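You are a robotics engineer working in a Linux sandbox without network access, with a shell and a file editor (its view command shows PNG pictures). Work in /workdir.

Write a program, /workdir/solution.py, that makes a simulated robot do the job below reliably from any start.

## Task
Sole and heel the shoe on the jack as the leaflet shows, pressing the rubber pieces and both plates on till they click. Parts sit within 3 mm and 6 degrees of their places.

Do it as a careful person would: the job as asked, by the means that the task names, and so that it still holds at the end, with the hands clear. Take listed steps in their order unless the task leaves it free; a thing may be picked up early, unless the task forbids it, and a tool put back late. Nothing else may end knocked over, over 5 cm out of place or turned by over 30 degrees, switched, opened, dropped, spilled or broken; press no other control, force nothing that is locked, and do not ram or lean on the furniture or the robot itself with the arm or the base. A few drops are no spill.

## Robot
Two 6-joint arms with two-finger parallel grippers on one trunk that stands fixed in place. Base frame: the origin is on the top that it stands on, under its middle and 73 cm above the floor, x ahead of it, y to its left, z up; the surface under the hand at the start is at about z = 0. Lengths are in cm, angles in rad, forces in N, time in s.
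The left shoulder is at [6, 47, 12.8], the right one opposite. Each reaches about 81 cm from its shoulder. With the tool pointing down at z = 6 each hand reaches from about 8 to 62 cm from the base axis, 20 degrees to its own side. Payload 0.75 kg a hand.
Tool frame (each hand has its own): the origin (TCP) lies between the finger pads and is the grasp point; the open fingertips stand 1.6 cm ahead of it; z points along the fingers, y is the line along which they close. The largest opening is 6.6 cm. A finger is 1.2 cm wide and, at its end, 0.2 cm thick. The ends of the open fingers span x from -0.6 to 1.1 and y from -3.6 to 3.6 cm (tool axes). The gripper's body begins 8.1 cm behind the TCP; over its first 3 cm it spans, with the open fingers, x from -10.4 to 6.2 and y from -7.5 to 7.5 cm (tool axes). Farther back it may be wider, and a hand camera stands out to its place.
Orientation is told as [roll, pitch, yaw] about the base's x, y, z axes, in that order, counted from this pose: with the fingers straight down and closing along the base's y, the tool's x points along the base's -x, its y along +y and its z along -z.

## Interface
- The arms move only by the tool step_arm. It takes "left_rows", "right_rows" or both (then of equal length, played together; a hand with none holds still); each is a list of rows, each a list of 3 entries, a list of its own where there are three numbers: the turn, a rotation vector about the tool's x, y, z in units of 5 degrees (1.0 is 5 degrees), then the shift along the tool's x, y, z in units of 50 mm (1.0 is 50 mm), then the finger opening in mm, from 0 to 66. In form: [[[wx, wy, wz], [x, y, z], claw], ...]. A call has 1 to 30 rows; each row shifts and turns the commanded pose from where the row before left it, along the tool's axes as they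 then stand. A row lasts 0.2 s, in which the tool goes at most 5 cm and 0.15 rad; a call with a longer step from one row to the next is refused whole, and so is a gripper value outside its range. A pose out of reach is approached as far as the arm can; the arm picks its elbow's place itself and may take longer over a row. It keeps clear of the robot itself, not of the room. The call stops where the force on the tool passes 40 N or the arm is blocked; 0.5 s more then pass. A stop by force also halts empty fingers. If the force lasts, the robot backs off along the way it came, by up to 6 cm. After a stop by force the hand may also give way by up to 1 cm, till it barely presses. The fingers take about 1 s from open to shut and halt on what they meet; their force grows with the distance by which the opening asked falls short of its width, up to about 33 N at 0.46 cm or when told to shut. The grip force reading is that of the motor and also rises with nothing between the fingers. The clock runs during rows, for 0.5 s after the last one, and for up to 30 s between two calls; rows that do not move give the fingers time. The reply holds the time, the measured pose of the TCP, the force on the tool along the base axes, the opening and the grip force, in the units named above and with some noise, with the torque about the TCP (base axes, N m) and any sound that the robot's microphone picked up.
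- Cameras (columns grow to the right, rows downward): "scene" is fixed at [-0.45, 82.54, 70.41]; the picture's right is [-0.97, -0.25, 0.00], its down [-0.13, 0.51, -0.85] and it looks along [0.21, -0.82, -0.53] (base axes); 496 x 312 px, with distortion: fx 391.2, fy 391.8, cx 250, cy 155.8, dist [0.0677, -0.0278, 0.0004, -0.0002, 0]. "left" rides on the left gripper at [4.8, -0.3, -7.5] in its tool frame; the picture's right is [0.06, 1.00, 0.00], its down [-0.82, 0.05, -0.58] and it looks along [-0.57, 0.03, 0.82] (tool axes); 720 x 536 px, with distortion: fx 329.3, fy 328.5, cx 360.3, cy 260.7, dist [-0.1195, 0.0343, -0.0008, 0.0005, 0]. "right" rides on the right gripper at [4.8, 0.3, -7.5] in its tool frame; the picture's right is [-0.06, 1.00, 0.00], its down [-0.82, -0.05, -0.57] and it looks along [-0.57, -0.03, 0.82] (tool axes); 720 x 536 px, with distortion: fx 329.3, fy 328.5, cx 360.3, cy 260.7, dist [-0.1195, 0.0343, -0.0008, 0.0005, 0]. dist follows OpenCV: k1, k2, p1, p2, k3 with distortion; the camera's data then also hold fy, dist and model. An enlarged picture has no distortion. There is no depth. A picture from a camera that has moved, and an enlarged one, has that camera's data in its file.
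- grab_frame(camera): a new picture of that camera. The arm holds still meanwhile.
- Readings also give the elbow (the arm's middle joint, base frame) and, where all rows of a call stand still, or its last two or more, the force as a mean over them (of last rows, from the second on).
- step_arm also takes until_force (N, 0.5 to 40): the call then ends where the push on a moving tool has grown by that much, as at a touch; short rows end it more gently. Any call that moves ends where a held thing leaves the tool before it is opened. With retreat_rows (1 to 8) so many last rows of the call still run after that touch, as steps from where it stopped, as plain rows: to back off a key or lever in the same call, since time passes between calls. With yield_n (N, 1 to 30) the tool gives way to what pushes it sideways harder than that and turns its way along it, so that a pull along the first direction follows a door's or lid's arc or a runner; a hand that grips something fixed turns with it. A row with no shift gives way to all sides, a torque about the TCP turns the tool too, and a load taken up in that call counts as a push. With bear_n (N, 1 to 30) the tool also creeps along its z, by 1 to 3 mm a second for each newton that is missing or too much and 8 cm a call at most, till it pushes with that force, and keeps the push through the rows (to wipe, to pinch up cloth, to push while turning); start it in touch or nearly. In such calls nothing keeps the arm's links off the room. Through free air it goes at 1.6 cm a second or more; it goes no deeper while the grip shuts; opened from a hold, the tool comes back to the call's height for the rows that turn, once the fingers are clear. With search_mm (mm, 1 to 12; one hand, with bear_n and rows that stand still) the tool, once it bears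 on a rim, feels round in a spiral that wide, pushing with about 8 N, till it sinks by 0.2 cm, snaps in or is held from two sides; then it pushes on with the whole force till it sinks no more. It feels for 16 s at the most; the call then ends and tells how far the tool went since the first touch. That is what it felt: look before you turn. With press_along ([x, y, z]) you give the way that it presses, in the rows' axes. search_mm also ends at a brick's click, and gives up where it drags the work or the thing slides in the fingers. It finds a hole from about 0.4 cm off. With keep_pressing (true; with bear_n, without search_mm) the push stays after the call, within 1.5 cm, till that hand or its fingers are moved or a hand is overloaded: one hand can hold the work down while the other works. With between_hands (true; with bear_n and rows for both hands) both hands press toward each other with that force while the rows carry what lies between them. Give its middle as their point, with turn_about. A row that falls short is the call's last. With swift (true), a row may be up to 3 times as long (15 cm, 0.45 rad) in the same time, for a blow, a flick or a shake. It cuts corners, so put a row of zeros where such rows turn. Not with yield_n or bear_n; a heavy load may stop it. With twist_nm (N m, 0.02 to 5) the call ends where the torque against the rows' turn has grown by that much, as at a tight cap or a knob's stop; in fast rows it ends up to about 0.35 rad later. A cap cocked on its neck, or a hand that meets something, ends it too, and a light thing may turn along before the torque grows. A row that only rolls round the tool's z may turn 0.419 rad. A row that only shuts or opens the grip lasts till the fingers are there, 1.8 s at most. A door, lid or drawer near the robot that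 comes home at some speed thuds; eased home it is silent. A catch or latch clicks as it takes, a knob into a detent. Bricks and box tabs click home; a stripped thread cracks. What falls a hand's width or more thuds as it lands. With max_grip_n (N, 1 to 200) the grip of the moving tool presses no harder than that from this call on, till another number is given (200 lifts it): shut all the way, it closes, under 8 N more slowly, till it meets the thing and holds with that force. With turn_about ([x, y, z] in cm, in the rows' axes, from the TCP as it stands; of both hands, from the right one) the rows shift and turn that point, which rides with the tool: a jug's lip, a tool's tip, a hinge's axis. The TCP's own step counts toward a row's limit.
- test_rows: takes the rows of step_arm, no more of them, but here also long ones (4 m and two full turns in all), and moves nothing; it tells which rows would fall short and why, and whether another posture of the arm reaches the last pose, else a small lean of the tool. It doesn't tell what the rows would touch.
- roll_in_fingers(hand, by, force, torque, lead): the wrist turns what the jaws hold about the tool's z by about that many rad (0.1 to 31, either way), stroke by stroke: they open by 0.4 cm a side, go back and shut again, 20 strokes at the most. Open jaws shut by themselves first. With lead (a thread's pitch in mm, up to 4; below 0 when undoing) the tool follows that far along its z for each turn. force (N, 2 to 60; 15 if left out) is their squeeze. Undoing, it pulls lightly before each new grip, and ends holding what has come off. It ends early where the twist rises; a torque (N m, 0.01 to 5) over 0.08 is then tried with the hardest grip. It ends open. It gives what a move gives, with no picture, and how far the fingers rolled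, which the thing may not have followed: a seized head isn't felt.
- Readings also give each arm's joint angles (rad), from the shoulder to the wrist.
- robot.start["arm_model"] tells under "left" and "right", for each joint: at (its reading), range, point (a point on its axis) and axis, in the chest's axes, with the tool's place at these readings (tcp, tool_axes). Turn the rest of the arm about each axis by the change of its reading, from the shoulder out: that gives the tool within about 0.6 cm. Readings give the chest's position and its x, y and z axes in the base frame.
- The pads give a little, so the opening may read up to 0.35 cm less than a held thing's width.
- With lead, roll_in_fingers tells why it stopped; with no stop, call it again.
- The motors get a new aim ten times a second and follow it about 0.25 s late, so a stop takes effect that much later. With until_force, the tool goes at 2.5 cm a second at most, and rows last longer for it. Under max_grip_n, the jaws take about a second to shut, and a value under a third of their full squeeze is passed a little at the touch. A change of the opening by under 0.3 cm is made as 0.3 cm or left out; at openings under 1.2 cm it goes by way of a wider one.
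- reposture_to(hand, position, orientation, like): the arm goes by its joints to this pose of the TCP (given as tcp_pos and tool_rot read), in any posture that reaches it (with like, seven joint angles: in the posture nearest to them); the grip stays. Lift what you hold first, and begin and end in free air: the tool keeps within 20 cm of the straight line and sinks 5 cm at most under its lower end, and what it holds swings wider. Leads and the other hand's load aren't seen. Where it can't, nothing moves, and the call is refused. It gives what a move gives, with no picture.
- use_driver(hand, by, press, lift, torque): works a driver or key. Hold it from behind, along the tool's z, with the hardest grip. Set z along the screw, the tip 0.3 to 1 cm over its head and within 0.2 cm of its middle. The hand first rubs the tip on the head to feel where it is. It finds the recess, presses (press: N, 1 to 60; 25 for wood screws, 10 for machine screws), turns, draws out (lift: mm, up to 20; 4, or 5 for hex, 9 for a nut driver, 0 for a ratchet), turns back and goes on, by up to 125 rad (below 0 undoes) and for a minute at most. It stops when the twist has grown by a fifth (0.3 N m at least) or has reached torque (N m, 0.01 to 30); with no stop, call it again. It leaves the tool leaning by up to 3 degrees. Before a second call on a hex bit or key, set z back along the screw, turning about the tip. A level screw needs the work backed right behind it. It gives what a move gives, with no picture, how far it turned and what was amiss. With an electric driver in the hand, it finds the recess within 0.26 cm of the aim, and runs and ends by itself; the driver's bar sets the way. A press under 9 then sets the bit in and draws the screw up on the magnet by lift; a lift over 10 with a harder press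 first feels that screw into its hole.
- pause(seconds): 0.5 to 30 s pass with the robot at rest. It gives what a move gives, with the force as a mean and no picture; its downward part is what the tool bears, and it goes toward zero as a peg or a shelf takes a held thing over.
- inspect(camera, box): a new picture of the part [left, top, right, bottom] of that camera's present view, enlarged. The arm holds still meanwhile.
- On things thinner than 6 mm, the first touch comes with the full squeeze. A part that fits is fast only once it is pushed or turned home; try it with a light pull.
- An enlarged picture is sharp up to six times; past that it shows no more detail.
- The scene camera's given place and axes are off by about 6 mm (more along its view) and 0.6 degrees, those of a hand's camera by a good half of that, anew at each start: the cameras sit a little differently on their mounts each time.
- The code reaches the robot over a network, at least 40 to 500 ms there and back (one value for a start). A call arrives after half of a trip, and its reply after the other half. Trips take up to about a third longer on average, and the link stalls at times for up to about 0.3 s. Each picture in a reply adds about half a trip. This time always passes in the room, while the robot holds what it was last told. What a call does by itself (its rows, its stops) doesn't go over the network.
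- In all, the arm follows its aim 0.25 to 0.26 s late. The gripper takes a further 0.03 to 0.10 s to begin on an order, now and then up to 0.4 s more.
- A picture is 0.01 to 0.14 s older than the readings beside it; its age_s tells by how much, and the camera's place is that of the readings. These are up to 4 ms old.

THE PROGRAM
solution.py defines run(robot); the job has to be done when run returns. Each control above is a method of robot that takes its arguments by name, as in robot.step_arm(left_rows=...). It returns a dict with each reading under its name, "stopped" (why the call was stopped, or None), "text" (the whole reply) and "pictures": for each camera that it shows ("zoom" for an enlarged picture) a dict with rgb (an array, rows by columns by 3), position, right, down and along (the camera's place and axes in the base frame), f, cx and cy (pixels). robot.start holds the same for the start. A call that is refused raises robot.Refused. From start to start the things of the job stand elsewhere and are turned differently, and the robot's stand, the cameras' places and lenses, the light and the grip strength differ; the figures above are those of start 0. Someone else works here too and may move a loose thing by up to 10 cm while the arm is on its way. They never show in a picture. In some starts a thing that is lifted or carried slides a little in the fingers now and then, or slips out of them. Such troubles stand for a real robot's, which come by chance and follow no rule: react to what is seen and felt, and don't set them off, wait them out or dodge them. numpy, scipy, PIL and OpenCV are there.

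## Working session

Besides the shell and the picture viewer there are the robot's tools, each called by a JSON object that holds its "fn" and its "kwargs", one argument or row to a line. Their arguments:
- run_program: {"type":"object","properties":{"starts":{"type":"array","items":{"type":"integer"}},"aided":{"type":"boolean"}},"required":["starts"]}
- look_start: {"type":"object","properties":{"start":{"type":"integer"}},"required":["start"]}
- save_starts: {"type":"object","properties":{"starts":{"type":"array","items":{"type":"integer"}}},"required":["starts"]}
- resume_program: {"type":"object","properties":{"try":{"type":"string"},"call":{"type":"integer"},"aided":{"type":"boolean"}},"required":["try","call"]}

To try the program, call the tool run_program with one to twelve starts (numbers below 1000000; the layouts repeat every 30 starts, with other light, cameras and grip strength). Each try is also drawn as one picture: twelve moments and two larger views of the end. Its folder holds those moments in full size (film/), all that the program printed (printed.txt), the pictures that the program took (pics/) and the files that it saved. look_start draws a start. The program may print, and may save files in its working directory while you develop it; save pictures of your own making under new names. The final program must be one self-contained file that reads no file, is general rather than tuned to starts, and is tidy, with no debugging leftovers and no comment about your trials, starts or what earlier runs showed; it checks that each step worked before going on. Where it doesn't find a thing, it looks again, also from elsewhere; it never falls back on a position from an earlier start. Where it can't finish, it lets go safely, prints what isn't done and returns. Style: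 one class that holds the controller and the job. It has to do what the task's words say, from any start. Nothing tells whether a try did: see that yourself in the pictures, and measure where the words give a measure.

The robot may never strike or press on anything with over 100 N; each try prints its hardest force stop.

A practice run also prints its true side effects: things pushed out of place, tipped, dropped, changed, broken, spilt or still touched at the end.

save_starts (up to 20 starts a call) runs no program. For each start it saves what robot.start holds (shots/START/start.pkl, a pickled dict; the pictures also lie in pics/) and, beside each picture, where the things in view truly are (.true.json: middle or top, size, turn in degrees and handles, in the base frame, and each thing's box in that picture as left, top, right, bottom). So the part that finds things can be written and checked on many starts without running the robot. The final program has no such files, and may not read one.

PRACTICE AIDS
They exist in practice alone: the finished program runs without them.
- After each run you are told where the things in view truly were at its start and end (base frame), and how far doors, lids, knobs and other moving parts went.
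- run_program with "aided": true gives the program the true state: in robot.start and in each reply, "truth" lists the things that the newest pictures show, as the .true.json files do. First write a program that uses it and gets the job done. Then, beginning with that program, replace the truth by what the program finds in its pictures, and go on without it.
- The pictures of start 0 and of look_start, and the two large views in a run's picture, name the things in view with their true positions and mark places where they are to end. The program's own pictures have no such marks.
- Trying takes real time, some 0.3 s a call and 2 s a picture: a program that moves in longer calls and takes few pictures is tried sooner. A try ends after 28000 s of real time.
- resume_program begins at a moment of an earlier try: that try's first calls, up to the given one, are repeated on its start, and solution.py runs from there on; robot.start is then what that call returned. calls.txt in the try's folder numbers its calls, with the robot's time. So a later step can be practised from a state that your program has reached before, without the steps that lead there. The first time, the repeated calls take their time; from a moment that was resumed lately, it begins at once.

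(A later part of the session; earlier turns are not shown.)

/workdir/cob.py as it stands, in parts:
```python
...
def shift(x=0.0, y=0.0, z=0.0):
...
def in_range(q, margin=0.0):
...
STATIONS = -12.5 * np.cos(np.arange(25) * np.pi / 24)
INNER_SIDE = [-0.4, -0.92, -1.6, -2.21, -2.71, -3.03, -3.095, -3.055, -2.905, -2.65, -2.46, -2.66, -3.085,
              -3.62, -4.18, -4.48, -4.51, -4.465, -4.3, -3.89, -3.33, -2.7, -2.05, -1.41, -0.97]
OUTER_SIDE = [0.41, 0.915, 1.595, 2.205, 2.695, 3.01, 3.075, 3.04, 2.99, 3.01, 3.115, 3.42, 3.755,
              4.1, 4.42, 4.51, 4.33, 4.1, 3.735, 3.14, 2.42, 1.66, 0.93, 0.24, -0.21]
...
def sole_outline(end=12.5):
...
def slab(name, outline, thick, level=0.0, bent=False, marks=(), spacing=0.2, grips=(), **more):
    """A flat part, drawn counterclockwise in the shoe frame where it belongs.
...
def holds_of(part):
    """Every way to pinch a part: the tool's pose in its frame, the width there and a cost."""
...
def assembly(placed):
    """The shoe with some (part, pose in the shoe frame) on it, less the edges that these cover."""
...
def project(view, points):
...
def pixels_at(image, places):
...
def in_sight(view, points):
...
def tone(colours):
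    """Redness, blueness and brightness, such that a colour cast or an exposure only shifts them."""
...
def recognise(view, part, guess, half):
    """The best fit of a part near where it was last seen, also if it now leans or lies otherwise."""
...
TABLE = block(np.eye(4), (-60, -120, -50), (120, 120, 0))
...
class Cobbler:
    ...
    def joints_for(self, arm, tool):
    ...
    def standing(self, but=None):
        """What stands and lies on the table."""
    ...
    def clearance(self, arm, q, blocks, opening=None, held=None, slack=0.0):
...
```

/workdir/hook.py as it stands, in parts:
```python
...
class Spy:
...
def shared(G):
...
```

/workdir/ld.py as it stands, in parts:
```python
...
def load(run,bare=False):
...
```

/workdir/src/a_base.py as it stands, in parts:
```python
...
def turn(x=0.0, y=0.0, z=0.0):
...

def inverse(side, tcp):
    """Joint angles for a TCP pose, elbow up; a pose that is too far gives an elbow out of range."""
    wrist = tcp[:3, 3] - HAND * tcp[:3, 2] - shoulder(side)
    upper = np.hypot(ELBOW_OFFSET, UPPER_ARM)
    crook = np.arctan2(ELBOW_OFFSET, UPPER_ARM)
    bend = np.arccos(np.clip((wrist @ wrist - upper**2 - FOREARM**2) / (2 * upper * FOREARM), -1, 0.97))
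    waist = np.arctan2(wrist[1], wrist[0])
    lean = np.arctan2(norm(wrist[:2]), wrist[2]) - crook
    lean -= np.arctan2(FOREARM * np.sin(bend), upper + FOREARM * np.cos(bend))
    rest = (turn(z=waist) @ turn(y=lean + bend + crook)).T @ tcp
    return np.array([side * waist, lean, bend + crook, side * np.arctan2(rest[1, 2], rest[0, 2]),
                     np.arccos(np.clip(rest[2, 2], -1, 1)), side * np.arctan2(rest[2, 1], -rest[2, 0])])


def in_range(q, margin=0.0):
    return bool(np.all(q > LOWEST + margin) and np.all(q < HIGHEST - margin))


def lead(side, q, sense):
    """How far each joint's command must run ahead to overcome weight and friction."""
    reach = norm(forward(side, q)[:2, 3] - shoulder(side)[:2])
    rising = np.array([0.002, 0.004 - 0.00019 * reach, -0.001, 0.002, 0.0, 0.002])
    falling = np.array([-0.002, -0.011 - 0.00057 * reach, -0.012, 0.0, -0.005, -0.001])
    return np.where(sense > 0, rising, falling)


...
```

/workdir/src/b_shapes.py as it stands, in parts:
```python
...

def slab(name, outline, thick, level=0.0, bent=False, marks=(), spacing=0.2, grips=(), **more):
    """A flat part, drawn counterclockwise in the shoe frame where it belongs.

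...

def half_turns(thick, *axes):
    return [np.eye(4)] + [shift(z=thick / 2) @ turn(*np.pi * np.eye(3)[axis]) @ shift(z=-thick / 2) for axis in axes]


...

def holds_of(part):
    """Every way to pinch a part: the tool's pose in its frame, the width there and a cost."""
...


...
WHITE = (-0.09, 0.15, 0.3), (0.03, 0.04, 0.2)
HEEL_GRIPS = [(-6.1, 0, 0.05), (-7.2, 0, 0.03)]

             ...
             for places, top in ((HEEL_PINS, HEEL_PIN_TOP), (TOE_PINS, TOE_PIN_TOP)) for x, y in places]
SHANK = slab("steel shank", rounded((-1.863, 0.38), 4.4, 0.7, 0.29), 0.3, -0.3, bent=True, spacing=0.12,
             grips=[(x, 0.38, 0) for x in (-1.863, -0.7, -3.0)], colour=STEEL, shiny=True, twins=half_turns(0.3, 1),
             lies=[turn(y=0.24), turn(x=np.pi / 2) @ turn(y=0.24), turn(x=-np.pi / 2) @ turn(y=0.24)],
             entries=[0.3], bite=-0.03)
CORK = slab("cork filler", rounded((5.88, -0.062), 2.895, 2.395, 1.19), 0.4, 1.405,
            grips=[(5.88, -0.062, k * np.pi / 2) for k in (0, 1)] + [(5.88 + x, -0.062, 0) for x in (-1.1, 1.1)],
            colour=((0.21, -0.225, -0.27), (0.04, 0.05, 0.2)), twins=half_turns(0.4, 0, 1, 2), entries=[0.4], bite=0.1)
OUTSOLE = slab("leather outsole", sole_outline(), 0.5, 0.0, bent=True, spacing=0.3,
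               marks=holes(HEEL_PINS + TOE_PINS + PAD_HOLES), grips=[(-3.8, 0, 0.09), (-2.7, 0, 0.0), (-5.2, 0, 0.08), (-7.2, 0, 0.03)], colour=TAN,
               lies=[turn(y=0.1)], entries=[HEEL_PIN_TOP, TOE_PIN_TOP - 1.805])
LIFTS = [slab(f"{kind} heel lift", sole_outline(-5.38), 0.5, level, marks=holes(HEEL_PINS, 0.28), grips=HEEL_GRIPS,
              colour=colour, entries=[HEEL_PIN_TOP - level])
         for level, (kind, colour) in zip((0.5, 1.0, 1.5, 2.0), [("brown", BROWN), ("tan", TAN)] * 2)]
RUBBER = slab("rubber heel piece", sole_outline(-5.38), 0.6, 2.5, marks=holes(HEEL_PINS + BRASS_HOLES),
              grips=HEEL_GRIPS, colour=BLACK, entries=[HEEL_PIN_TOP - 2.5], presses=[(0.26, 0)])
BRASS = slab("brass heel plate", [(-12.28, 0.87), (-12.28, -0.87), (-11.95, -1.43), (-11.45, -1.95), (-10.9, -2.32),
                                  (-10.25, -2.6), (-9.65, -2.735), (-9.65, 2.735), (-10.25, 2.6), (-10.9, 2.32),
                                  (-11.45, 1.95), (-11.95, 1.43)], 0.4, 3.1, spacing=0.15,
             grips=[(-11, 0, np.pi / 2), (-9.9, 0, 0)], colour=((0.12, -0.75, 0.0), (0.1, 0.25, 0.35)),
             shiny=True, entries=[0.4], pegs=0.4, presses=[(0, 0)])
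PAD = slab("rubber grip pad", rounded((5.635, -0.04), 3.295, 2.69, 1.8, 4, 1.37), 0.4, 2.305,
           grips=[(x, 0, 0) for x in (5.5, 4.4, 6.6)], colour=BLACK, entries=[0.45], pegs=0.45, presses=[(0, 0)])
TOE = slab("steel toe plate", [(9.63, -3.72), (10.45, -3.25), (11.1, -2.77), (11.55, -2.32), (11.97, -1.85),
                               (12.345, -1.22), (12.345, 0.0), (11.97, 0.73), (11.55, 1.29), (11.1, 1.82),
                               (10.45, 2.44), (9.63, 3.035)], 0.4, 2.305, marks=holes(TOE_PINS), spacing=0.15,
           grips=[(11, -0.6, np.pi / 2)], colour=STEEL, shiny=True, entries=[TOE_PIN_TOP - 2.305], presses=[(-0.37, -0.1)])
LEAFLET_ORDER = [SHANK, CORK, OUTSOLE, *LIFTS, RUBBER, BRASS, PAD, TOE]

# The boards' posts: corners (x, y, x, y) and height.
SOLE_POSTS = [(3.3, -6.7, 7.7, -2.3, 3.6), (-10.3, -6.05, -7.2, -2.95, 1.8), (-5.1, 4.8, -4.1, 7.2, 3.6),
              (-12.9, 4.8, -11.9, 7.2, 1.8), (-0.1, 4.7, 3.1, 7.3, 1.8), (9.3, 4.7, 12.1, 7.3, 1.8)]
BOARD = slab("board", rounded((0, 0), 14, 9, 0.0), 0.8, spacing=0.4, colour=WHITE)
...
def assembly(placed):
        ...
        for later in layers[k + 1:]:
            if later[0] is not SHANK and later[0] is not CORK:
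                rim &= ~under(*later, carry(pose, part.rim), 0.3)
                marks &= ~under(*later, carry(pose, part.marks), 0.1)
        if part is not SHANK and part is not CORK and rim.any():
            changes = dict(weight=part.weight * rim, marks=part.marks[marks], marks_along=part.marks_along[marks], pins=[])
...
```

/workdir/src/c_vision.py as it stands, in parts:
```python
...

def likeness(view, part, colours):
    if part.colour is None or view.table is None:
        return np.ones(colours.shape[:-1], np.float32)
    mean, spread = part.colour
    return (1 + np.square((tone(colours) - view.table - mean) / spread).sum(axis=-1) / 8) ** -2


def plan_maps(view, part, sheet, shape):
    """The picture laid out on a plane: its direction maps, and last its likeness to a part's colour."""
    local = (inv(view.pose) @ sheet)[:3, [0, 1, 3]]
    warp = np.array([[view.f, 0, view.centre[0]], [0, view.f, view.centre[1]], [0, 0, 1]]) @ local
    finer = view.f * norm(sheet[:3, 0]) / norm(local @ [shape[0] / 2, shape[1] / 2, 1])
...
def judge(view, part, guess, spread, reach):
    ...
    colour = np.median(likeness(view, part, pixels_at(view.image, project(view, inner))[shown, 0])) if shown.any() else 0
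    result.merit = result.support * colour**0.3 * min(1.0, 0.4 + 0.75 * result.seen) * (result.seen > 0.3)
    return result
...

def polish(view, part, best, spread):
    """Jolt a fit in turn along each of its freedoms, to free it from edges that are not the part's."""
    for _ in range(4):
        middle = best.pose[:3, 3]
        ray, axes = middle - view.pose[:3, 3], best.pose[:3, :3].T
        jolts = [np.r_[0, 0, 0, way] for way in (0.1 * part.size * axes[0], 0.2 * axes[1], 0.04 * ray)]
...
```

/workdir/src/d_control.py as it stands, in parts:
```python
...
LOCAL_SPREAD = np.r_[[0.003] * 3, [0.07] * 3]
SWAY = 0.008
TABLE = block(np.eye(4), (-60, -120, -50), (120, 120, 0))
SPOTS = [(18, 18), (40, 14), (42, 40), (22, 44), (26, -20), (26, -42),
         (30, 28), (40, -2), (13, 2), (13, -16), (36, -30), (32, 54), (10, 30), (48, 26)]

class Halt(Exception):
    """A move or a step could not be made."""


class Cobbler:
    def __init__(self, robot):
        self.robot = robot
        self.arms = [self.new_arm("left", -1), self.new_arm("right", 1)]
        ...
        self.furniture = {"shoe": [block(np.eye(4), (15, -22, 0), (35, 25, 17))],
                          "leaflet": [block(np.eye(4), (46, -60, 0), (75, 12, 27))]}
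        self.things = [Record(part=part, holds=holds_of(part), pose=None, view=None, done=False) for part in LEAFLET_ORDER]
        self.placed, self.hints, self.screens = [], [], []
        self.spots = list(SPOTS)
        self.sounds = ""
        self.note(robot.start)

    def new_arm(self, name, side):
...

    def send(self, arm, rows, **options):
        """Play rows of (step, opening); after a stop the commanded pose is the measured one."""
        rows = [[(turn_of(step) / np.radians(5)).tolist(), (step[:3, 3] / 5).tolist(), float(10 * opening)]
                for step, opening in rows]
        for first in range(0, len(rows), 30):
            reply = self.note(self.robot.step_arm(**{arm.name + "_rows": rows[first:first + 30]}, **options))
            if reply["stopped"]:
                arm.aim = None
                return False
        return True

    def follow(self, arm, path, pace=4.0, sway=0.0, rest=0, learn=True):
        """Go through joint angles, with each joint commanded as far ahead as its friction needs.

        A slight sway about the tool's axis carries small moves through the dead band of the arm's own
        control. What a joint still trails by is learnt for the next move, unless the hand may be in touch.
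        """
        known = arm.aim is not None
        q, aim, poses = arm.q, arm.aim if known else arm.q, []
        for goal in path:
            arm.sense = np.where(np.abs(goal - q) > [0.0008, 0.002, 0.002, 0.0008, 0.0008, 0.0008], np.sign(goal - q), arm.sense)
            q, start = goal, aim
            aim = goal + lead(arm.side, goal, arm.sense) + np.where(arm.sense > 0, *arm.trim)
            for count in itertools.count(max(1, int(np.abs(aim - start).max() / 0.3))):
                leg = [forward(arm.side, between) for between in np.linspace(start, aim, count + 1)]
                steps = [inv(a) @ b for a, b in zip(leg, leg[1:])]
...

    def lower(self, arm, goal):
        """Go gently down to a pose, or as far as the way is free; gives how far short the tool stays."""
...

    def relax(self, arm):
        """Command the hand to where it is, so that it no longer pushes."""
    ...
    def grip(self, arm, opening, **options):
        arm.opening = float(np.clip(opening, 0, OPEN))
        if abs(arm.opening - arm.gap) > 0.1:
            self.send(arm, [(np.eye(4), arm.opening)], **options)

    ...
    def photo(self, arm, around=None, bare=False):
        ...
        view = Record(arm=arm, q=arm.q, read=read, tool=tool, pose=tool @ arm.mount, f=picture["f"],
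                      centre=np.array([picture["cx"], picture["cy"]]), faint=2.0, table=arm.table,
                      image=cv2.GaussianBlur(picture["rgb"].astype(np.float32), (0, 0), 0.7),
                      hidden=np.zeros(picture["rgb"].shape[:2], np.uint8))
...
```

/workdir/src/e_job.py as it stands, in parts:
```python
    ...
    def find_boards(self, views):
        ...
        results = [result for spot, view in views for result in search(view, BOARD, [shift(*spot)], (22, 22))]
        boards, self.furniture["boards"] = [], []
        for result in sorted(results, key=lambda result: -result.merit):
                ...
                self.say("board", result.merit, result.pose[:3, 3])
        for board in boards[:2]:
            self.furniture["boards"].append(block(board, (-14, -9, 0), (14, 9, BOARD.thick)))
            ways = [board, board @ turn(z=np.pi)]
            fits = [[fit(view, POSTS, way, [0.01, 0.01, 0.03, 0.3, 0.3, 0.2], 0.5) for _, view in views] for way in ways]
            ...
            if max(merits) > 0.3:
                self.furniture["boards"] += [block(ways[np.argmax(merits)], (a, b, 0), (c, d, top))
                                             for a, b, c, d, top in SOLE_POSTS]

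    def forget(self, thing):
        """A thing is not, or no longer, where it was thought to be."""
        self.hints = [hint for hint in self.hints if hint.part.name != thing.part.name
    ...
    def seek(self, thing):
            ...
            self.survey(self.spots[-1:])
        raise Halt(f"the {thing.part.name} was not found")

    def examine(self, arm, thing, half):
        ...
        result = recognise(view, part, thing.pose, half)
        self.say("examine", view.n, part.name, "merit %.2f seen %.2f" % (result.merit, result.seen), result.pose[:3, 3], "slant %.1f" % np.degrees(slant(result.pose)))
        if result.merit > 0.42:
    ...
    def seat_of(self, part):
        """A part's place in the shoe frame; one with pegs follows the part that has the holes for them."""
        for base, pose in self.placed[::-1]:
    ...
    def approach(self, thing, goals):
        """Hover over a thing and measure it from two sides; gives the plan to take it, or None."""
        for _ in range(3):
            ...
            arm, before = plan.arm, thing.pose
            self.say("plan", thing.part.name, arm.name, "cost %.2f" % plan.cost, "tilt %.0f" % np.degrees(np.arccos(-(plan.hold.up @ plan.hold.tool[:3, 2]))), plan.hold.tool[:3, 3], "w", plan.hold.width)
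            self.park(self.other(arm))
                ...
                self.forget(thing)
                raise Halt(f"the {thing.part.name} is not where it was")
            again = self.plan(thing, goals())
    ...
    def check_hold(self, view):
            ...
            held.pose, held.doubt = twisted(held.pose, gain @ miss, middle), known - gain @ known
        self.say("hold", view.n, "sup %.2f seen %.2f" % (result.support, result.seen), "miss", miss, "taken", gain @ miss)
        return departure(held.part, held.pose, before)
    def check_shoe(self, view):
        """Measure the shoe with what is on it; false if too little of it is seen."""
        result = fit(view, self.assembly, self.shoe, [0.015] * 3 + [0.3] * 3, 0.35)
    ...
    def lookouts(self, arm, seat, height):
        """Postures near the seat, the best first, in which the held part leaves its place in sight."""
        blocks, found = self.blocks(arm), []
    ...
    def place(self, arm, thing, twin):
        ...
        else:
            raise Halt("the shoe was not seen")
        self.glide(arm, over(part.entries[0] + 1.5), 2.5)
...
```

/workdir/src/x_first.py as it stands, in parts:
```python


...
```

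View /workdir/v/a.png

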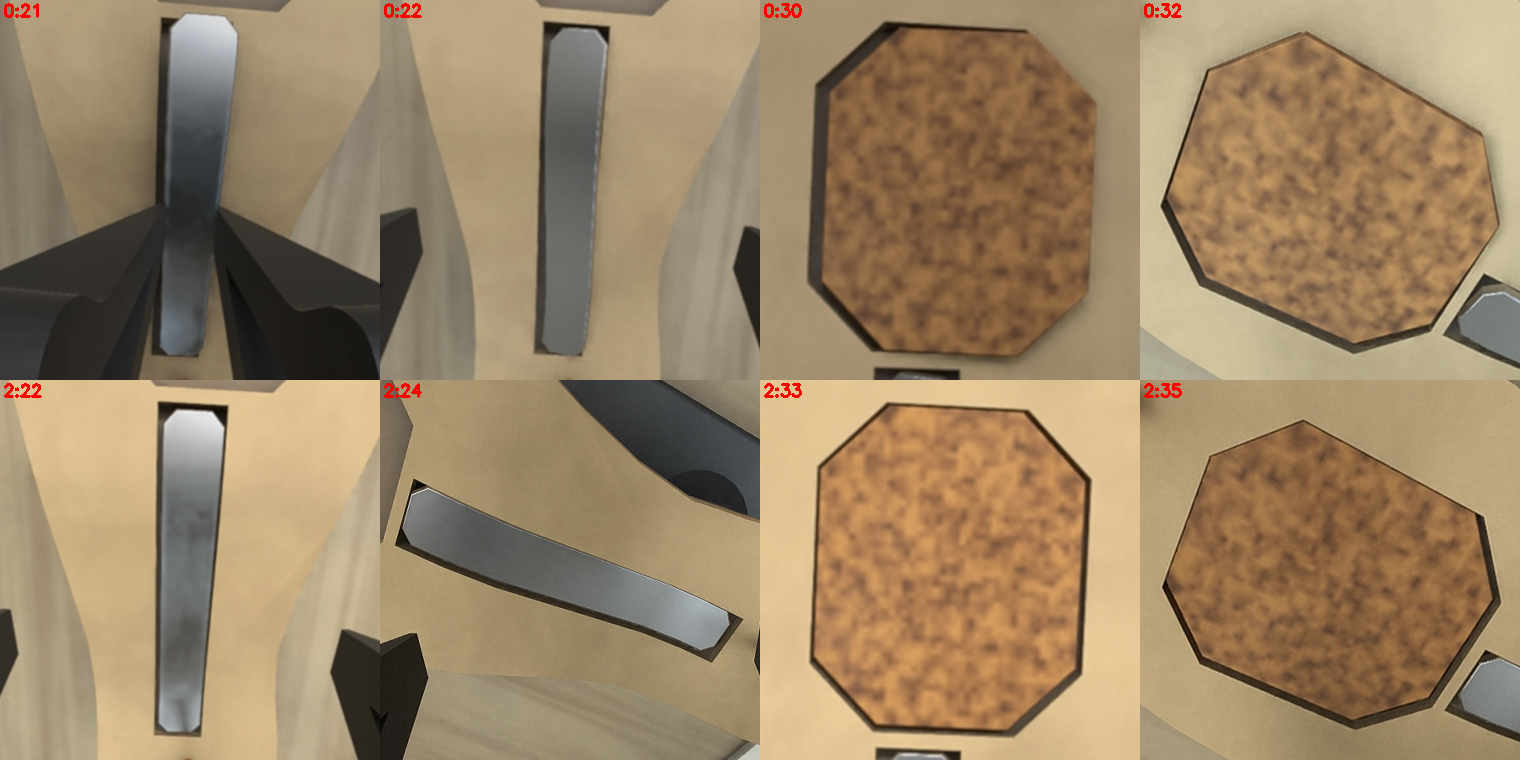

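```bash
cd /workdir && nproc && cat > ck.py <<'E'
"""load a checkpoint offline"""
import pickle,numpy as np,cob,hook
from cob import *
def ck(run,n):
    G=vars(cob);U=pickle.Unpickler(open(f'/workdir/runs/{run}/ck_{n}.pkl','rb'));S=hook.shared(G);U.persistent_load=lambda k:S.get(k)
    d=U.load();c=Cobbler.__new__(Cobbler);vars(c).update(d);c.say=lambda *a:print(*a)
    for t in c.things: t.holds=holds_of(t.part)
    c.assembly=assembly(c.placed);return c
E
cat > t.py <<'E'
from ck import *
c=ck('020_start0',134);t=c.things[2]
o=sole_outline();m=cv2.moments(o.astype(np.float32));print('com',m['m10']/m['m00'],m['m01']/m['m00'],m['m00'])
for x in np.arange(-6,0.1,.5):
    print(x,[round(slab('a',o,.5,bent=True,grips=[(x,0,d)]).grips[0][1],2) for d in (-.05,0,.05,.1)],[round(float((np.interp(x+.3,STATIONS,S)-np.interp(x-.3,STATIONS,S))/.6),2) for S in (INNER_SIDE,OUTER_SIDE)])
names=['TABLE']+['pole','f1','f2','f3','f4']+[k for k,v in c.furniture.items() for _ in v]
blocks=[TABLE]+c.standing(t)
goal=c.shoe@t.part.seat
for h in t.holds:
    if h.up[2]>0 and h.cost<1.0:
        for nm,P,op in (('start',t.pose,6.6),('goal',goal,h.width+.4)):
            tool=P@shift(*.45*h.up)@h.tool;q=c.joints_for(c.left,tool)
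            if not in_range(q,.08): print('  -',end='');continue
            r=[c.clearance(c.left,q,[b],op,slack=.8) for b in blocks];k=int(np.argmin(r))
            print(' ',nm,'%.2f'%r[k],names[k] if k<len(names) else 'thing',end='')
        print('  ',h.tool[:3,3],h.tool[:3,0],'%.2f'%h.cost)
E
python t.py | head -70
```

```text
2
com 0.7462533696525427 0.024075760906805244 165.08507655028245
-6.0 [np.float64(5.99), np.float64(5.91), np.float64(5.92), np.float64(5.93)] [0.17, 0.01]
-5.5 [np.float64(5.91), np.float64(5.86), np.float64(5.82), np.float64(5.81)] [0.17, 0.01]
-5.0 [np.float64(5.87), np.float64(5.78), np.float64(5.74), np.float64(5.74)] [0.17, 0.02]
-4.5 [np.float64(5.82), np.float64(5.72), np.float64(5.66), np.float64(5.67)] [0.12, 0.07]
-4.0 [np.float64(5.75), np.float64(5.71), np.float64(5.64), np.float64(5.61)] [0.12, 0.07]
-3.5 [np.float64(5.78), np.float64(5.68), np.float64(5.61), np.float64(5.68)] [0.11, 0.08]
-3.0 [np.float64(5.81), np.float64(5.77), np.float64(5.77), np.float64(5.79)] [-0.1, 0.18]
-2.5 [np.float64(5.96), np.float64(5.94), np.float64(5.94), np.float64(5.92)] [-0.12, 0.19]
-2.0 [np.float64(6.14), np.float64(6.12), np.float64(6.09), np.float64(6.12)] [-0.12, 0.19]
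-1.5 [np.float64(6.33), np.float64(6.29), np.float64(6.34), np.float64(6.37)] [-0.22, 0.2]
-1.0 [np.float64(6.54), np.float64(6.54), np.float64(6.56), np.float64(6.6)] [-0.26, 0.21]
-0.5 [np.float64(6.8), np.float64(6.8), np.float64(6.82), np.float64(6.87)] [-0.26, 0.21]
0.0 [np.float64(7.07), np.float64(7.08), np.float64(7.11), np.float64(7.16)] [-0.29, 0.21]
  start -1.53 shoe  goal 1.24 shoe   [-3.576  0.308 -0.813] [-0.497 -0.068 -0.865] 0.78
  start -0.01 shoe  goal 1.23 shoe   [-3.568  0.308 -0.861] [-0.597 -0.074 -0.799] 0.54
  start 0.48 boards  goal 1.22 shoe   [-3.567  0.306 -0.915] [-0.688 -0.08  -0.721] 0.35
  start 0.48 boards  goal 1.21 shoe   [-3.583  0.303 -0.978] [-0.769 -0.084 -0.633] 0.19
  start 0.49 boards  goal 1.20 shoe   [-3.628  0.297 -1.054] [-0.84  -0.087 -0.536] 0.09
  start 0.47 boards  goal 1.18 shoe   [-3.717  0.287 -1.146] [-0.898 -0.089 -0.431] 0.02
  start 0.55 boards  goal 1.16 shoe   [-3.841  0.273 -1.252] [-0.943 -0.09  -0.32 ] 0.00
  start 0.53 boards  goal 1.25 shoe   [-4.003  0.259 -1.244] [-0.975 -0.089 -0.205] 0.02
  start 0.48 boards  goal 1.27 shoe   [-4.129  0.249 -1.224] [-0.992 -0.087 -0.086] 0.09
  start 0.59 boards  goal 1.25 shoe   [-4.212  0.243 -1.192] [-0.996 -0.084  0.034] 0.19
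  start 0.56 boards  -   [-4.263  0.24  -1.151] [-0.985 -0.08   0.153] 0.35
  start 0.51 boards  -   [-4.295  0.238 -1.108] [-0.96  -0.074  0.27 ] 0.54
  start 0.44 boards  -   [-4.318  0.238 -1.066] [-0.921 -0.068  0.384] 0.78
  start 0.44 boards  -   [-4.318  0.238 -1.066] [ 0.921  0.068 -0.384] 0.78
  start 0.51 boards  -   [-4.295  0.238 -1.108] [ 0.96   0.074 -0.27 ] 0.54
  start 0.56 boards  -   [-4.263  0.24  -1.151] [ 0.985  0.08  -0.153] 0.35
  start 0.59 boards  goal 1.25 shoe   [-4.212  0.243 -1.192] [ 0.996  0.084 -0.034] 0.19
  start 0.48 boards  goal 1.27 shoe   [-4.129  0.249 -1.224] [0.992 0.087 0.086] 0.09
  start 0.25 shoe  goal 1.25 shoe   [-4.003  0.259 -1.244] [0.975 0.089 0.205] 0.02
  start -0.26 shoe  goal 1.16 shoe   [-3.841  0.273 -1.252] [0.943 0.09  0.32 ] 0.00
  start -0.63 shoe  goal 1.18 shoe   [-3.717  0.287 -1.146] [0.898 0.089 0.431] 0.02
  start -0.94 shoe  goal 1.20 shoe   [-3.628  0.297 -1.054] [0.84  0.087 0.536] 0.09
  start -1.20 shoe  goal 1.21 shoe   [-3.583  0.303 -0.978] [0.769 0.084 0.633] 0.19
  start -1.40 shoe  goal 1.22 shoe   [-3.567  0.306 -0.915] [0.688 0.08  0.721] 0.35
  start -0.62 shoe  goal 1.23 shoe   [-3.568  0.308 -0.861] [0.597 0.074 0.799] 0.54
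  start -1.53 shoe  goal 1.24 shoe   [-3.576  0.308 -0.813] [0.497 0.068 0.865] 0.78
  start -2.01 shoe  goal 1.06 shoe   [-2.45   0.358 -0.431] [-0.5    0.    -0.866] 0.93
  start -0.15 shoe  goal 1.31 shoe   [-2.442  0.358 -0.478] [-0.6  0.  -0.8] 0.69
  start 0.31 boards  goal 1.31 shoe   [-2.441  0.358 -0.533] [-0.691  0.    -0.723] 0.50
  start 0.26 boards  goal 1.31 shoe   [-2.457  0.358 -0.596] [-0.773  0.    -0.635] 0.34
  start 0.21 boards  goal 1.31 shoe   [-2.503  0.358 -0.672] [-0.843  0.    -0.537] 0.24
  start 0.17 boards  goal 1.31 shoe   [-2.591  0.358 -0.764] [-0.902  0.    -0.433] 0.17
  start 0.21 boards  goal 1.31 shoe   [-2.716  0.358 -0.87 ] [-0.947  0.    -0.322] 0.15
  start 0.39 boards  goal 1.31 shoe   [-2.879  0.358 -0.862] [-0.979  0.    -0.206] 0.17
  start 0.37 boards  goal 1.31 shoe   [-3.006  0.358 -0.843] [-0.996  0.    -0.087] 0.24
  start 0.40 boards  -   [-3.088  0.358 -0.81 ] [-0.999  0.     0.033] 0.34
  start 0.45 boards  -   [-3.139  0.358 -0.77 ] [-0.988  0.     0.152] 0.50
  start 0.52 boards  -   [-3.172  0.358 -0.726] [-0.963  0.     0.269] 0.69
  start 0.60 boards  -   [-3.195  0.358 -0.684] [-0.924  0.     0.383] 0.93
  start 0.60 boards  -   [-3.195  0.358 -0.684] [ 0.924 -0.    -0.383] 0.93
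  start 0.52 boards  -   [-3.172  0.358 -0.726] [ 0.963 -0.    -0.269] 0.69
  start 0.45 boards  -   [-3.139  0.358 -0.77 ] [ 0.988 -0.    -0.152] 0.50
  start 0.40 boards  goal 1.31 shoe   [-3.088  0.358 -0.81 ] [ 0.999 -0.    -0.033] 0.34
  start 0.37 boards  goal 1.31 shoe   [-3.006  0.358 -0.843] [ 0.996 -0.     0.087] 0.24
  start 0.20 shoe  goal 1.31 shoe   [-2.879  0.358 -0.862] [ 0.979 -0.     0.206] 0.17
  start -0.60 shoe  goal 1.31 shoe   [-2.716  0.358 -0.87 ] [ 0.947 -0.     0.322] 0.15
  start -1.08 shoe  goal 1.31 shoe   [-2.591  0.358 -0.764] [ 0.902 -0.     0.433] 0.17
  start -1.51 shoe  goal 1.31 shoe   [-2.503  0.358 -0.672] [ 0.843 -0.     0.537] 0.24
  start -1.86 shoe  goal 1.31 shoe   [-2.457  0.358 -0.596] [ 0.773 -0.     0.635] 0.34
  start -2.14 shoe  goal 1.31 shoe   [-2.441  0.358 -0.533] [ 0.691 -0.     0.723] 0.50
  start -1.11 shoe  goal 1.31 shoe   [-2.442  0.358 -0.478] [ 0.6 -0.   0.8] 0.69
  start -2.01 shoe  goal 1.31 shoe   [-2.45   0.358 -0.431] [ 0.5   -0.     0.866] 0.93
  start 0.42 boards  goal 1.30 shoe   [-4.868  0.19  -1.158] [-0.754 -0.066 -0.653] 0.84
  start 0.35 boards  goal 1.29 shoe   [-4.879  0.189 -1.211] [-0.827 -0.071 -0.558] 0.65
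  start 0.30 boards  goal 1.28 shoe   [-4.908  0.186 -1.269] [-0.887 -0.075 -0.455] 0.49
  start 0.27 boards  goal 1.27 shoe   [-4.969  0.18  -1.334] [-0.935 -0.078 -0.345] 0.39Exception ignored on flushing sys.stdout:
BrokenPipeError: [Errno 32] Broken pipe
```

```bash
cd /workdir && cat > t.py <<'E'
from ld import *
from mont import mont
ims=[];lab=[]
for run,ns in (('020_start2',((46,3),(47,3),(48,3),(53,4),(54,4),(55,4),(17,0),(38,2))),):
    V,st=load(run)
    for n,k in ns:
        v=V[n];p=LEAFLET_ORDER[k];r=recognise(v,p,v.things[k],1.0)
        inner=carry(r.pose,p.inner);col=pixels_at(v.image,project(v,inner))[in_sight(v,inner),0]
        print(n,p.name,'sup %.2f merit %.2f'%(r.support,r.merit),np.median(tone(col)-v.table,0),p.colour[0],np.median(col,0))
        ims.append(crop(v,p,r.pose,380,1.3,True));lab.append(f'{run[-1]}:{n}')
mont(ims,'v/a.png',4,1,lab)
E
python t.py
```

```text
46 brown heel lift sup 0.84 merit 0.77 [ 0.145  0.012 -0.54 ] (0.16, 0.018, -0.45) [112.026  89.725  75.94 ]
47 brown heel lift sup 0.91 merit 0.52 [ 0.198 -0.05  -0.928] (0.16, 0.018, -0.45) [79.243 58.305 45.25 ]
48 brown heel lift sup 0.88 merit 0.45 [ 0.171 -0.044 -1.05 ] (0.16, 0.018, -0.45) [66.364 50.675 38.703]
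53 tan heel lift sup 0.86 merit 0.78 [ 0.139 -0.233 -0.113] (0.13, -0.2, 0.03) [178.494 141.768  91.784]
54 tan heel lift sup 0.89 merit 0.55 [ 0.171 -0.267 -0.389] (0.13, -0.2, 0.03) [138.777 105.641  67.319]
55 tan heel lift sup 0.86 merit 0.45 [ 0.179 -0.252 -0.533] (0.13, -0.2, 0.03) [120.198  90.417  56.536]
17 steel shank sup 0.88 merit 0.62 [-0.064  0.123 -0.371] (-0.105, 0.185, 0.15) [117.589 116.677 111.209]
38 leather outsole sup 0.99 merit 0.64 [ 0.152 -0.256 -0.095] (0.13, -0.2, 0.03) [197.428 156.449  98.737]
```

View /workdir/v/a.png

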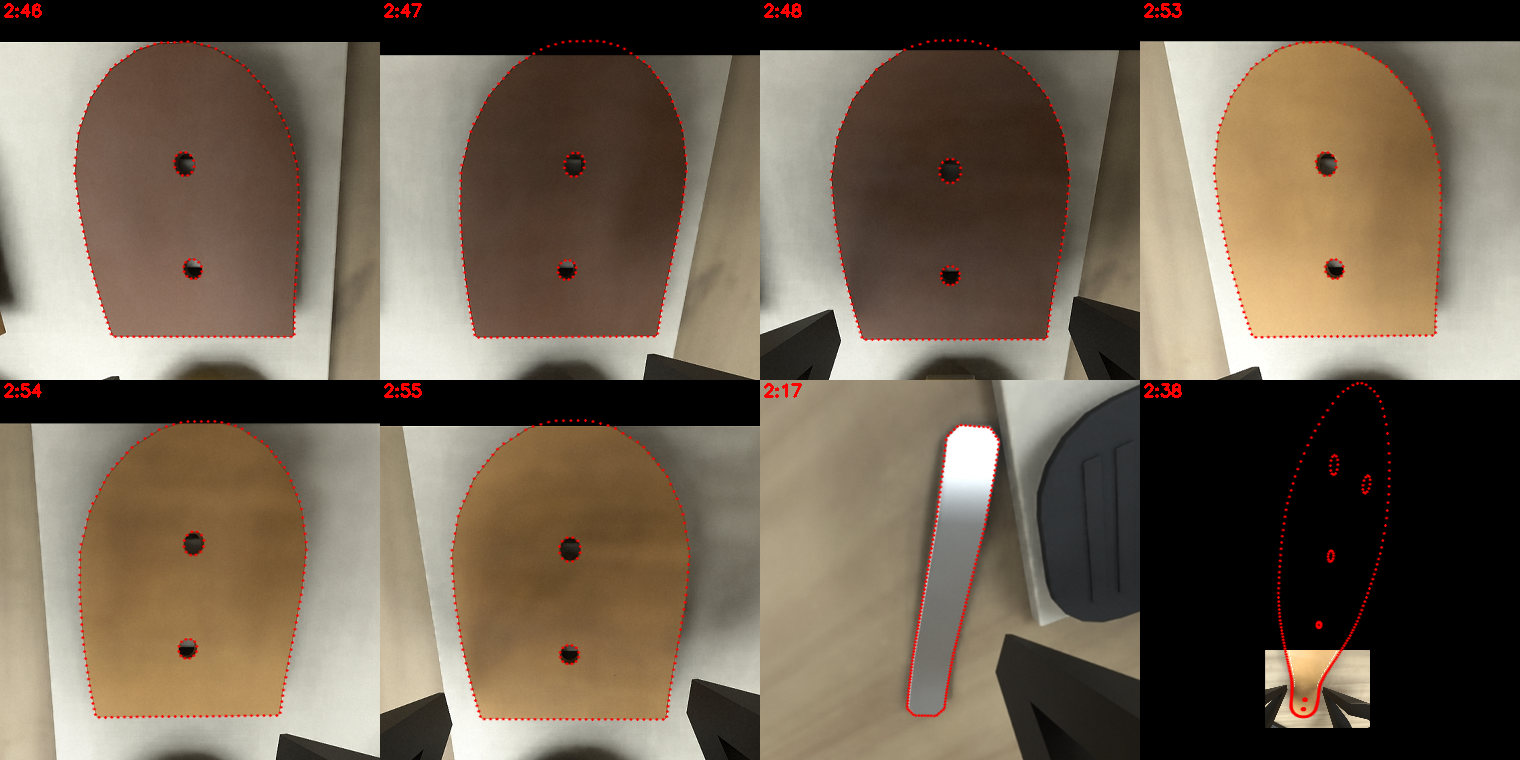

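```bash
cd /workdir && cp -r src src_v1 && python - <<'E'
import re
def sub(path,old,new,count=1):
    s=open(path).read();assert s.count(old)>=1,(path,old);open(path,'w').write(s.replace(old,new,count))
def between(path,a,b,new):
    s=open(path).read();i=s.index(a);j=s.index(b,i);open(path,'w').write(s[:i]+new+s[j:])
A='src/a_base.py'
between(A,'def inverse(','def lead(','''def inverse(side, tcp):
    """Joint angles for one or many TCP poses, elbow up; a pose that is too far gives an elbow out of range."""
    x, y, z = (tcp[..., :3, 3] - HAND * tcp[..., :3, 2] - shoulder(side)).T
    upper = np.hypot(ELBOW_OFFSET, UPPER_ARM)
    crook = np.arctan2(ELBOW_OFFSET, UPPER_ARM)
    bend = np.arccos(np.clip((x * x + y * y + z * z - upper**2 - FOREARM**2) / (2 * upper * FOREARM), -1, 0.97))
    waist = np.arctan2(y, x)
    lean = np.arctan2(np.hypot(x, y), z) - crook - np.arctan2(FOREARM * np.sin(bend), upper + FOREARM * np.cos(bend))
    fore = Rotation.from_euler("ZY", np.array([waist, lean + bend + crook]).T).as_matrix()
    rest = fore.swapaxes(-1, -2) @ tcp[..., :3, :3]
    return np.array([side * waist, lean, bend + crook, side * np.arctan2(rest[..., 1, 2], rest[..., 0, 2]),
                     np.arccos(np.clip(rest[..., 2, 2], -1, 1)), side * np.arctan2(rest[..., 2, 1], -rest[..., 2, 0])]).T


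def in_range(q, margin=0.0):
    return np.all((q > LOWEST + margin) & (q < HIGHEST - margin), axis=-1)


def strain(q):
    """A cost for postures that are stretched or near the wrist's dead point."""
    _, _, elbow, twist, wrist, _ = q.T
    return 3 * np.maximum(1.15 - elbow, 0) ** 2 + 3 * np.maximum(0.55 - wrist, 0) ** 2 + 0.03 * twist**2


''')
B='src/b_shapes.py'
between(B,'def slab(','def half_turns(','''def slab(name, outline, thick, level=0.0, bent=False, marks=(), spacing=0.2, **more):
    """A flat part, drawn counterclockwise in the shoe frame where it belongs.

    Its own frame lies in the middle of its underside. marks are holes or hollows in its faces.
    More may be told:
    colour   mean and spread of its tone against the table's
    lies     how it may rest on a table
    twins    the turns that leave it the same
    grips    the lines (x, y, direction) across which it may be pinched
    bite     the height of the fingertips over its underside
    entries  each height over its seat at which pins or pegs engage, with their places
    pegs     the length of its own pegs
    sunk     whether it drops into a hollow
    combs    the lines across which it may stand proud after it is let go
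    press    where to press it for the click
    """
    outline = np.array(outline, float)
    middle = (outline.min(axis=0) + outline.max(axis=0)) / 2
    base = rise(middle[0]) if bent else 0.0

    def height(x):
        return rise(x + middle[0]) - base if bent else np.zeros_like(x)

    def slope(x):
        return (height(x + 0.05) - height(x - 0.05)) / 0.1

    outline = outline - middle
    rim, along = sample(outline, height, spacing)
    out = unit(np.c_[along[:, 1], -along[:, 0], np.zeros(len(rim))])
    sector = np.round(np.arctan2(out[:, 1], out[:, 0]) / (np.pi / 2)).astype(int) % 4
    lines = [sample(np.array(mark) - middle, height, spacing) for mark in marks]
    inner = np.vstack([rim[:: len(rim) // 12, :2] * [k, k - 0.15] for k in (0.4, 0.75)])
    usual = dict(pins=[], pieces=[], colour=None, shiny=False, lies=[np.eye(4)], twins=[np.eye(4)], bite=0.1,
                 entries=[], pegs=0.0, sunk=False, combs=[], press=None)
    return Record(name=name, thick=thick, height=height, slope=slope, rim=rim, along=along,
                  out=out, up=unit(np.c_[-slope(rim[:, 0]), np.zeros(len(rim)), np.ones(len(rim))]),
                  weight=len(rim) / 4 / np.bincount(sector)[sector],
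                  marks=np.vstack([np.zeros((0, 3))] + [points for points, _ in lines]),
                  marks_along=np.vstack([np.zeros((0, 3))] + [way for _, way in lines]),
                  inner=np.c_[inner, height(inner[:, 0]) + thick], size=norm(rim, axis=1).max(),
                  seat=shift(*middle, level + base), **{**usual, **more})


''')
between(B,'def holds_of(','TAN = ','''def holds_of(part, lines, bite, tilts=np.arange(-0.84, 0.85, 0.12)):
    """Every way to set the fingers astride a part across some lines, with their tips at the height of bite.

    Each has the tool's pose in the part's frame, the width there, the normal of the face that is turned
    to the hand, a cost, and whether it is near enough to the middle to carry the part level.
    """
    found = []
    for rank, (x, y, direction) in enumerate(lines):
        frame = shift(*(x, y) - part.seat[:2, 3]) @ turn(z=direction)
        local = carry(inv(frame), part.rim)
        span = local[np.abs(local[:, 0]) < 0.5, 1]
        x, y, _ = carry(frame, (0, (span.max() + span.min()) / 2, 0))
        middle = shift(x, y, part.height(x)) @ turn(y=-np.arctan(part.slope(x))) @ turn(z=direction) @ shift(z=part.thick / 2)
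        faces = [(middle @ turn(y=flip), np.ptp(span), part.thick) for flip in (0, np.pi)]
        faces += [(middle @ turn(x=roll), part.thick, 0.7) for roll in (np.pi / 2, -np.pi / 2) if np.ptp(span) < 2]
        for (face, width, depth), side, tilt in itertools.product(faces, (0, np.pi), tilts):
            corner = shift(-0.4 * np.tanh(tilt / 0.3), 0, bite - depth / 2 + 0.5 * abs(np.sin(tilt)))
            found.append((face @ turn(z=side) @ corner @ turn(y=tilt) @ DOWN, width, face[:3, 2],
                          0.15 * rank + 1.5 * tilt**2, abs(x) < 4.5))
    return Record(**dict(zip(("tool", "width", "up", "cost", "firm"), map(np.array, zip(*found)))))


''')
between(B,'SHANK = slab(','LEAFLET_ORDER = ','''SHANK = slab("steel shank", rounded((-1.863, 0.38), 4.4, 0.7, 0.29), 0.3, -0.3, bent=True, spacing=0.12,
             colour=STEEL, shiny=True, twins=half_turns(0.3, 1),
             lies=[turn(y=0.24), turn(x=np.pi / 2) @ turn(y=0.24), turn(x=-np.pi / 2) @ turn(y=0.24)],
             grips=[(x, 0.38, 0) for x in (-1.863, -0.7, -3.0, 0.9, -4.6)], bite=-0.03,
             sunk=True, combs=[(1.3, 0.38, 0), (-4.7, 0.38, 0)])
CORK = slab("cork filler", rounded((5.88, -0.062), 2.895, 2.395, 1.19), 0.4, 1.405,
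            colour=((0.21, -0.225, -0.27), (0.04, 0.05, 0.2)), twins=half_turns(0.4, 0, 1, 2),
            grips=[(5.88, -0.062, k * np.pi / 2) for k in (0, 1)] + [(5.88 + x, -0.062, 0) for x in (-1.1, 1.1)],
            sunk=True, combs=[(7.3, -0.062, 0), (4.45, -0.062, 0)])
OUTSOLE = slab("leather outsole", sole_outline(), 0.5, 0.0, bent=True, spacing=0.3,
               marks=holes(HEEL_PINS + TOE_PINS + PAD_HOLES), colour=TAN, lies=[turn(y=0.1)],
               grips=[(-3.6, 0, 0.06), (-2.7, 0, 0.03), (-5.2, 0, 0.08), (-7.2, 0, 0.03)], bite=0.05,
               entries=[(HEEL_PIN_TOP, HEEL_PINS)], combs=[(11.5, -0.45, 0)])
LIFTS = [slab(f"{kind} heel lift", sole_outline(-5.38), 0.5, level, marks=holes(HEEL_PINS, 0.28), colour=colour,
              grips=HEEL_GRIPS, entries=[(HEEL_PIN_TOP - level, HEEL_PINS)])
         for level, (kind, colour) in zip((0.5, 1.0, 1.5, 2.0), [("brown", BROWN), ("tan", TAN)] * 2)]
RUBBER = slab("rubber heel piece", sole_outline(-5.38), 0.6, 2.5, marks=holes(HEEL_PINS + BRASS_HOLES), colour=BLACK,
              grips=HEEL_GRIPS, bite=0.15, entries=[(HEEL_PIN_TOP - 2.5, HEEL_PINS)], press=(-8.68, 0))
BRASS = slab("brass heel plate", [(-12.28, 0.87), (-12.28, -0.87), (-11.95, -1.43), (-11.45, -1.95), (-10.9, -2.32),
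                                  (-10.25, -2.6), (-9.65, -2.735), (-9.65, 2.735), (-10.25, 2.6), (-10.9, 2.32),
                                  (-11.45, 1.95), (-11.95, 1.43)], 0.4, 3.1, spacing=0.15,
             colour=((0.12, -0.75, 0.0), (0.1, 0.25, 0.35)), shiny=True, grips=[(-11, 0, np.pi / 2)],
             entries=[(0.4, BRASS_HOLES)], pegs=0.4, press=(-10.9, 0))
PAD = slab("rubber grip pad", rounded((5.635, -0.04), 3.295, 2.69, 1.8, 4, 1.37), 0.4, 2.305, colour=BLACK,
           grips=[(x, 0, 0) for x in (5.5, 4.4, 6.6)], entries=[(0.45, PAD_HOLES)], pegs=0.45, press=(5.635, -0.04))
TOE = slab("steel toe plate", [(9.63, -3.72), (10.45, -3.25), (11.1, -2.77), (11.55, -2.32), (11.97, -1.85),
                               (12.345, -1.22), (12.345, 0.0), (11.97, 0.73), (11.55, 1.29), (11.1, 1.82),
                               (10.45, 2.44), (9.63, 3.035)], 0.4, 2.305, marks=holes(TOE_PINS), spacing=0.15,
           colour=STEEL, shiny=True, grips=[(11, -0.6, np.pi / 2)],
           entries=[(TOE_PIN_TOP - 2.305, TOE_PINS)], press=(10.65, -0.44))
''')
sub(B,'if later[0] is not SHANK and later[0] is not CORK:','if not later[0].sunk:')
sub(B,'if part is not SHANK and part is not CORK and rim.any():','if not part.sunk and rim.any():')
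sub(B,'HEEL_GRIPS = ','SHADE = np.array([0.04, -0.07, -0.55])\nHEEL_GRIPS = ')
C='src/c_vision.py'
between(C,'def likeness(','def plan_maps(','''def likeness(view, part, colours):
    """How near some colours are to a part's, from 0 to 1; in a close view the hand may shade it."""
    if part.colour is None or view.table is None:
        return np.ones(colours.shape[:-1], np.float32)
    mean, spread = part.colour
    miss = tone(colours) - view.table - mean
    miss -= np.clip(miss[..., 2:] / SHADE[2], 0, view.shade) * SHADE
    return (1 + np.square(miss / spread).sum(axis=-1) / 8) ** -2


''')
sub(C,'''    result.merit = result.support * colour**0.3''','''    result.colour = colour
    result.merit = result.support * colour**0.3''')
sub(C,'\n\n\n\ndef polish','\n\n\ndef polish')
D='src/d_control.py'
sub(D,'faint=2.0, table=arm.table,','faint=2.0, table=arm.table,\n                      shade=0.2 if around is None else 1.0,')
sub(D,'''        self.things = [Record(part=part, holds=holds_of(part), pose=None, view=None, done=False) for part in LEAFLET_ORDER]
''','''        self.things = [Record(part=part, holds=holds_of(part, part.grips, part.bite), pose=None, last=None,
                              view=None, support=0.0, done=False) for part in LEAFLET_ORDER]
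''')
sub(D,"        self.spots = list(SPOTS)\n","")
between(D,'    def send(','    def follow(','''    def send(self, arm, rows, **options):
        """Play rows of (step, opening); false if they are stopped, after which the command is unknown."""
        rows = [[(turn_of(step) / np.radians(5)).tolist(), (step[:3, 3] / 5).tolist(), float(10 * opening)]
                for step, opening in rows]
        for first in range(0, len(rows), 30):
            try:
                stopped = self.note(self.robot.step_arm(**{arm.name + "_rows": rows[first:first + 30]}, **options))["stopped"]
            except self.robot.Refused as refusal:
                stopped = str(refusal)
            if stopped:
                arm.aim = None
            if arm.held is not None and ("left the tool" in str(stopped) or arm.gap < max(arm.held.width - 0.8, 0.1)):
                raise Halt(f"the {self.lose(arm).part.name} has slipped out")
            if stopped:
                return False
        return True

    def lose(self, arm):
        """The held thing is out of the fingers, somewhere under where it was."""
        held, arm.held = arm.held, None
        held.thing.last = self.tool(arm) @ held.pose
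        self.load += 1
        return held.thing

''')
between(D,'    def lower(','    def relax(','''    def lower(self, arm, goal, insist=False):
        """Go gently down to a pose, or as far as the way is free; gives how far short the tool stays."""
        trim = arm.trim
        for _ in range(1 + insist):
            before = self.tool(arm)[2, 3] - goal[2, 3]
            self.glide(arm, goal, max(0.3, before / 6), sway=SWAY, rest=1, learn=False)
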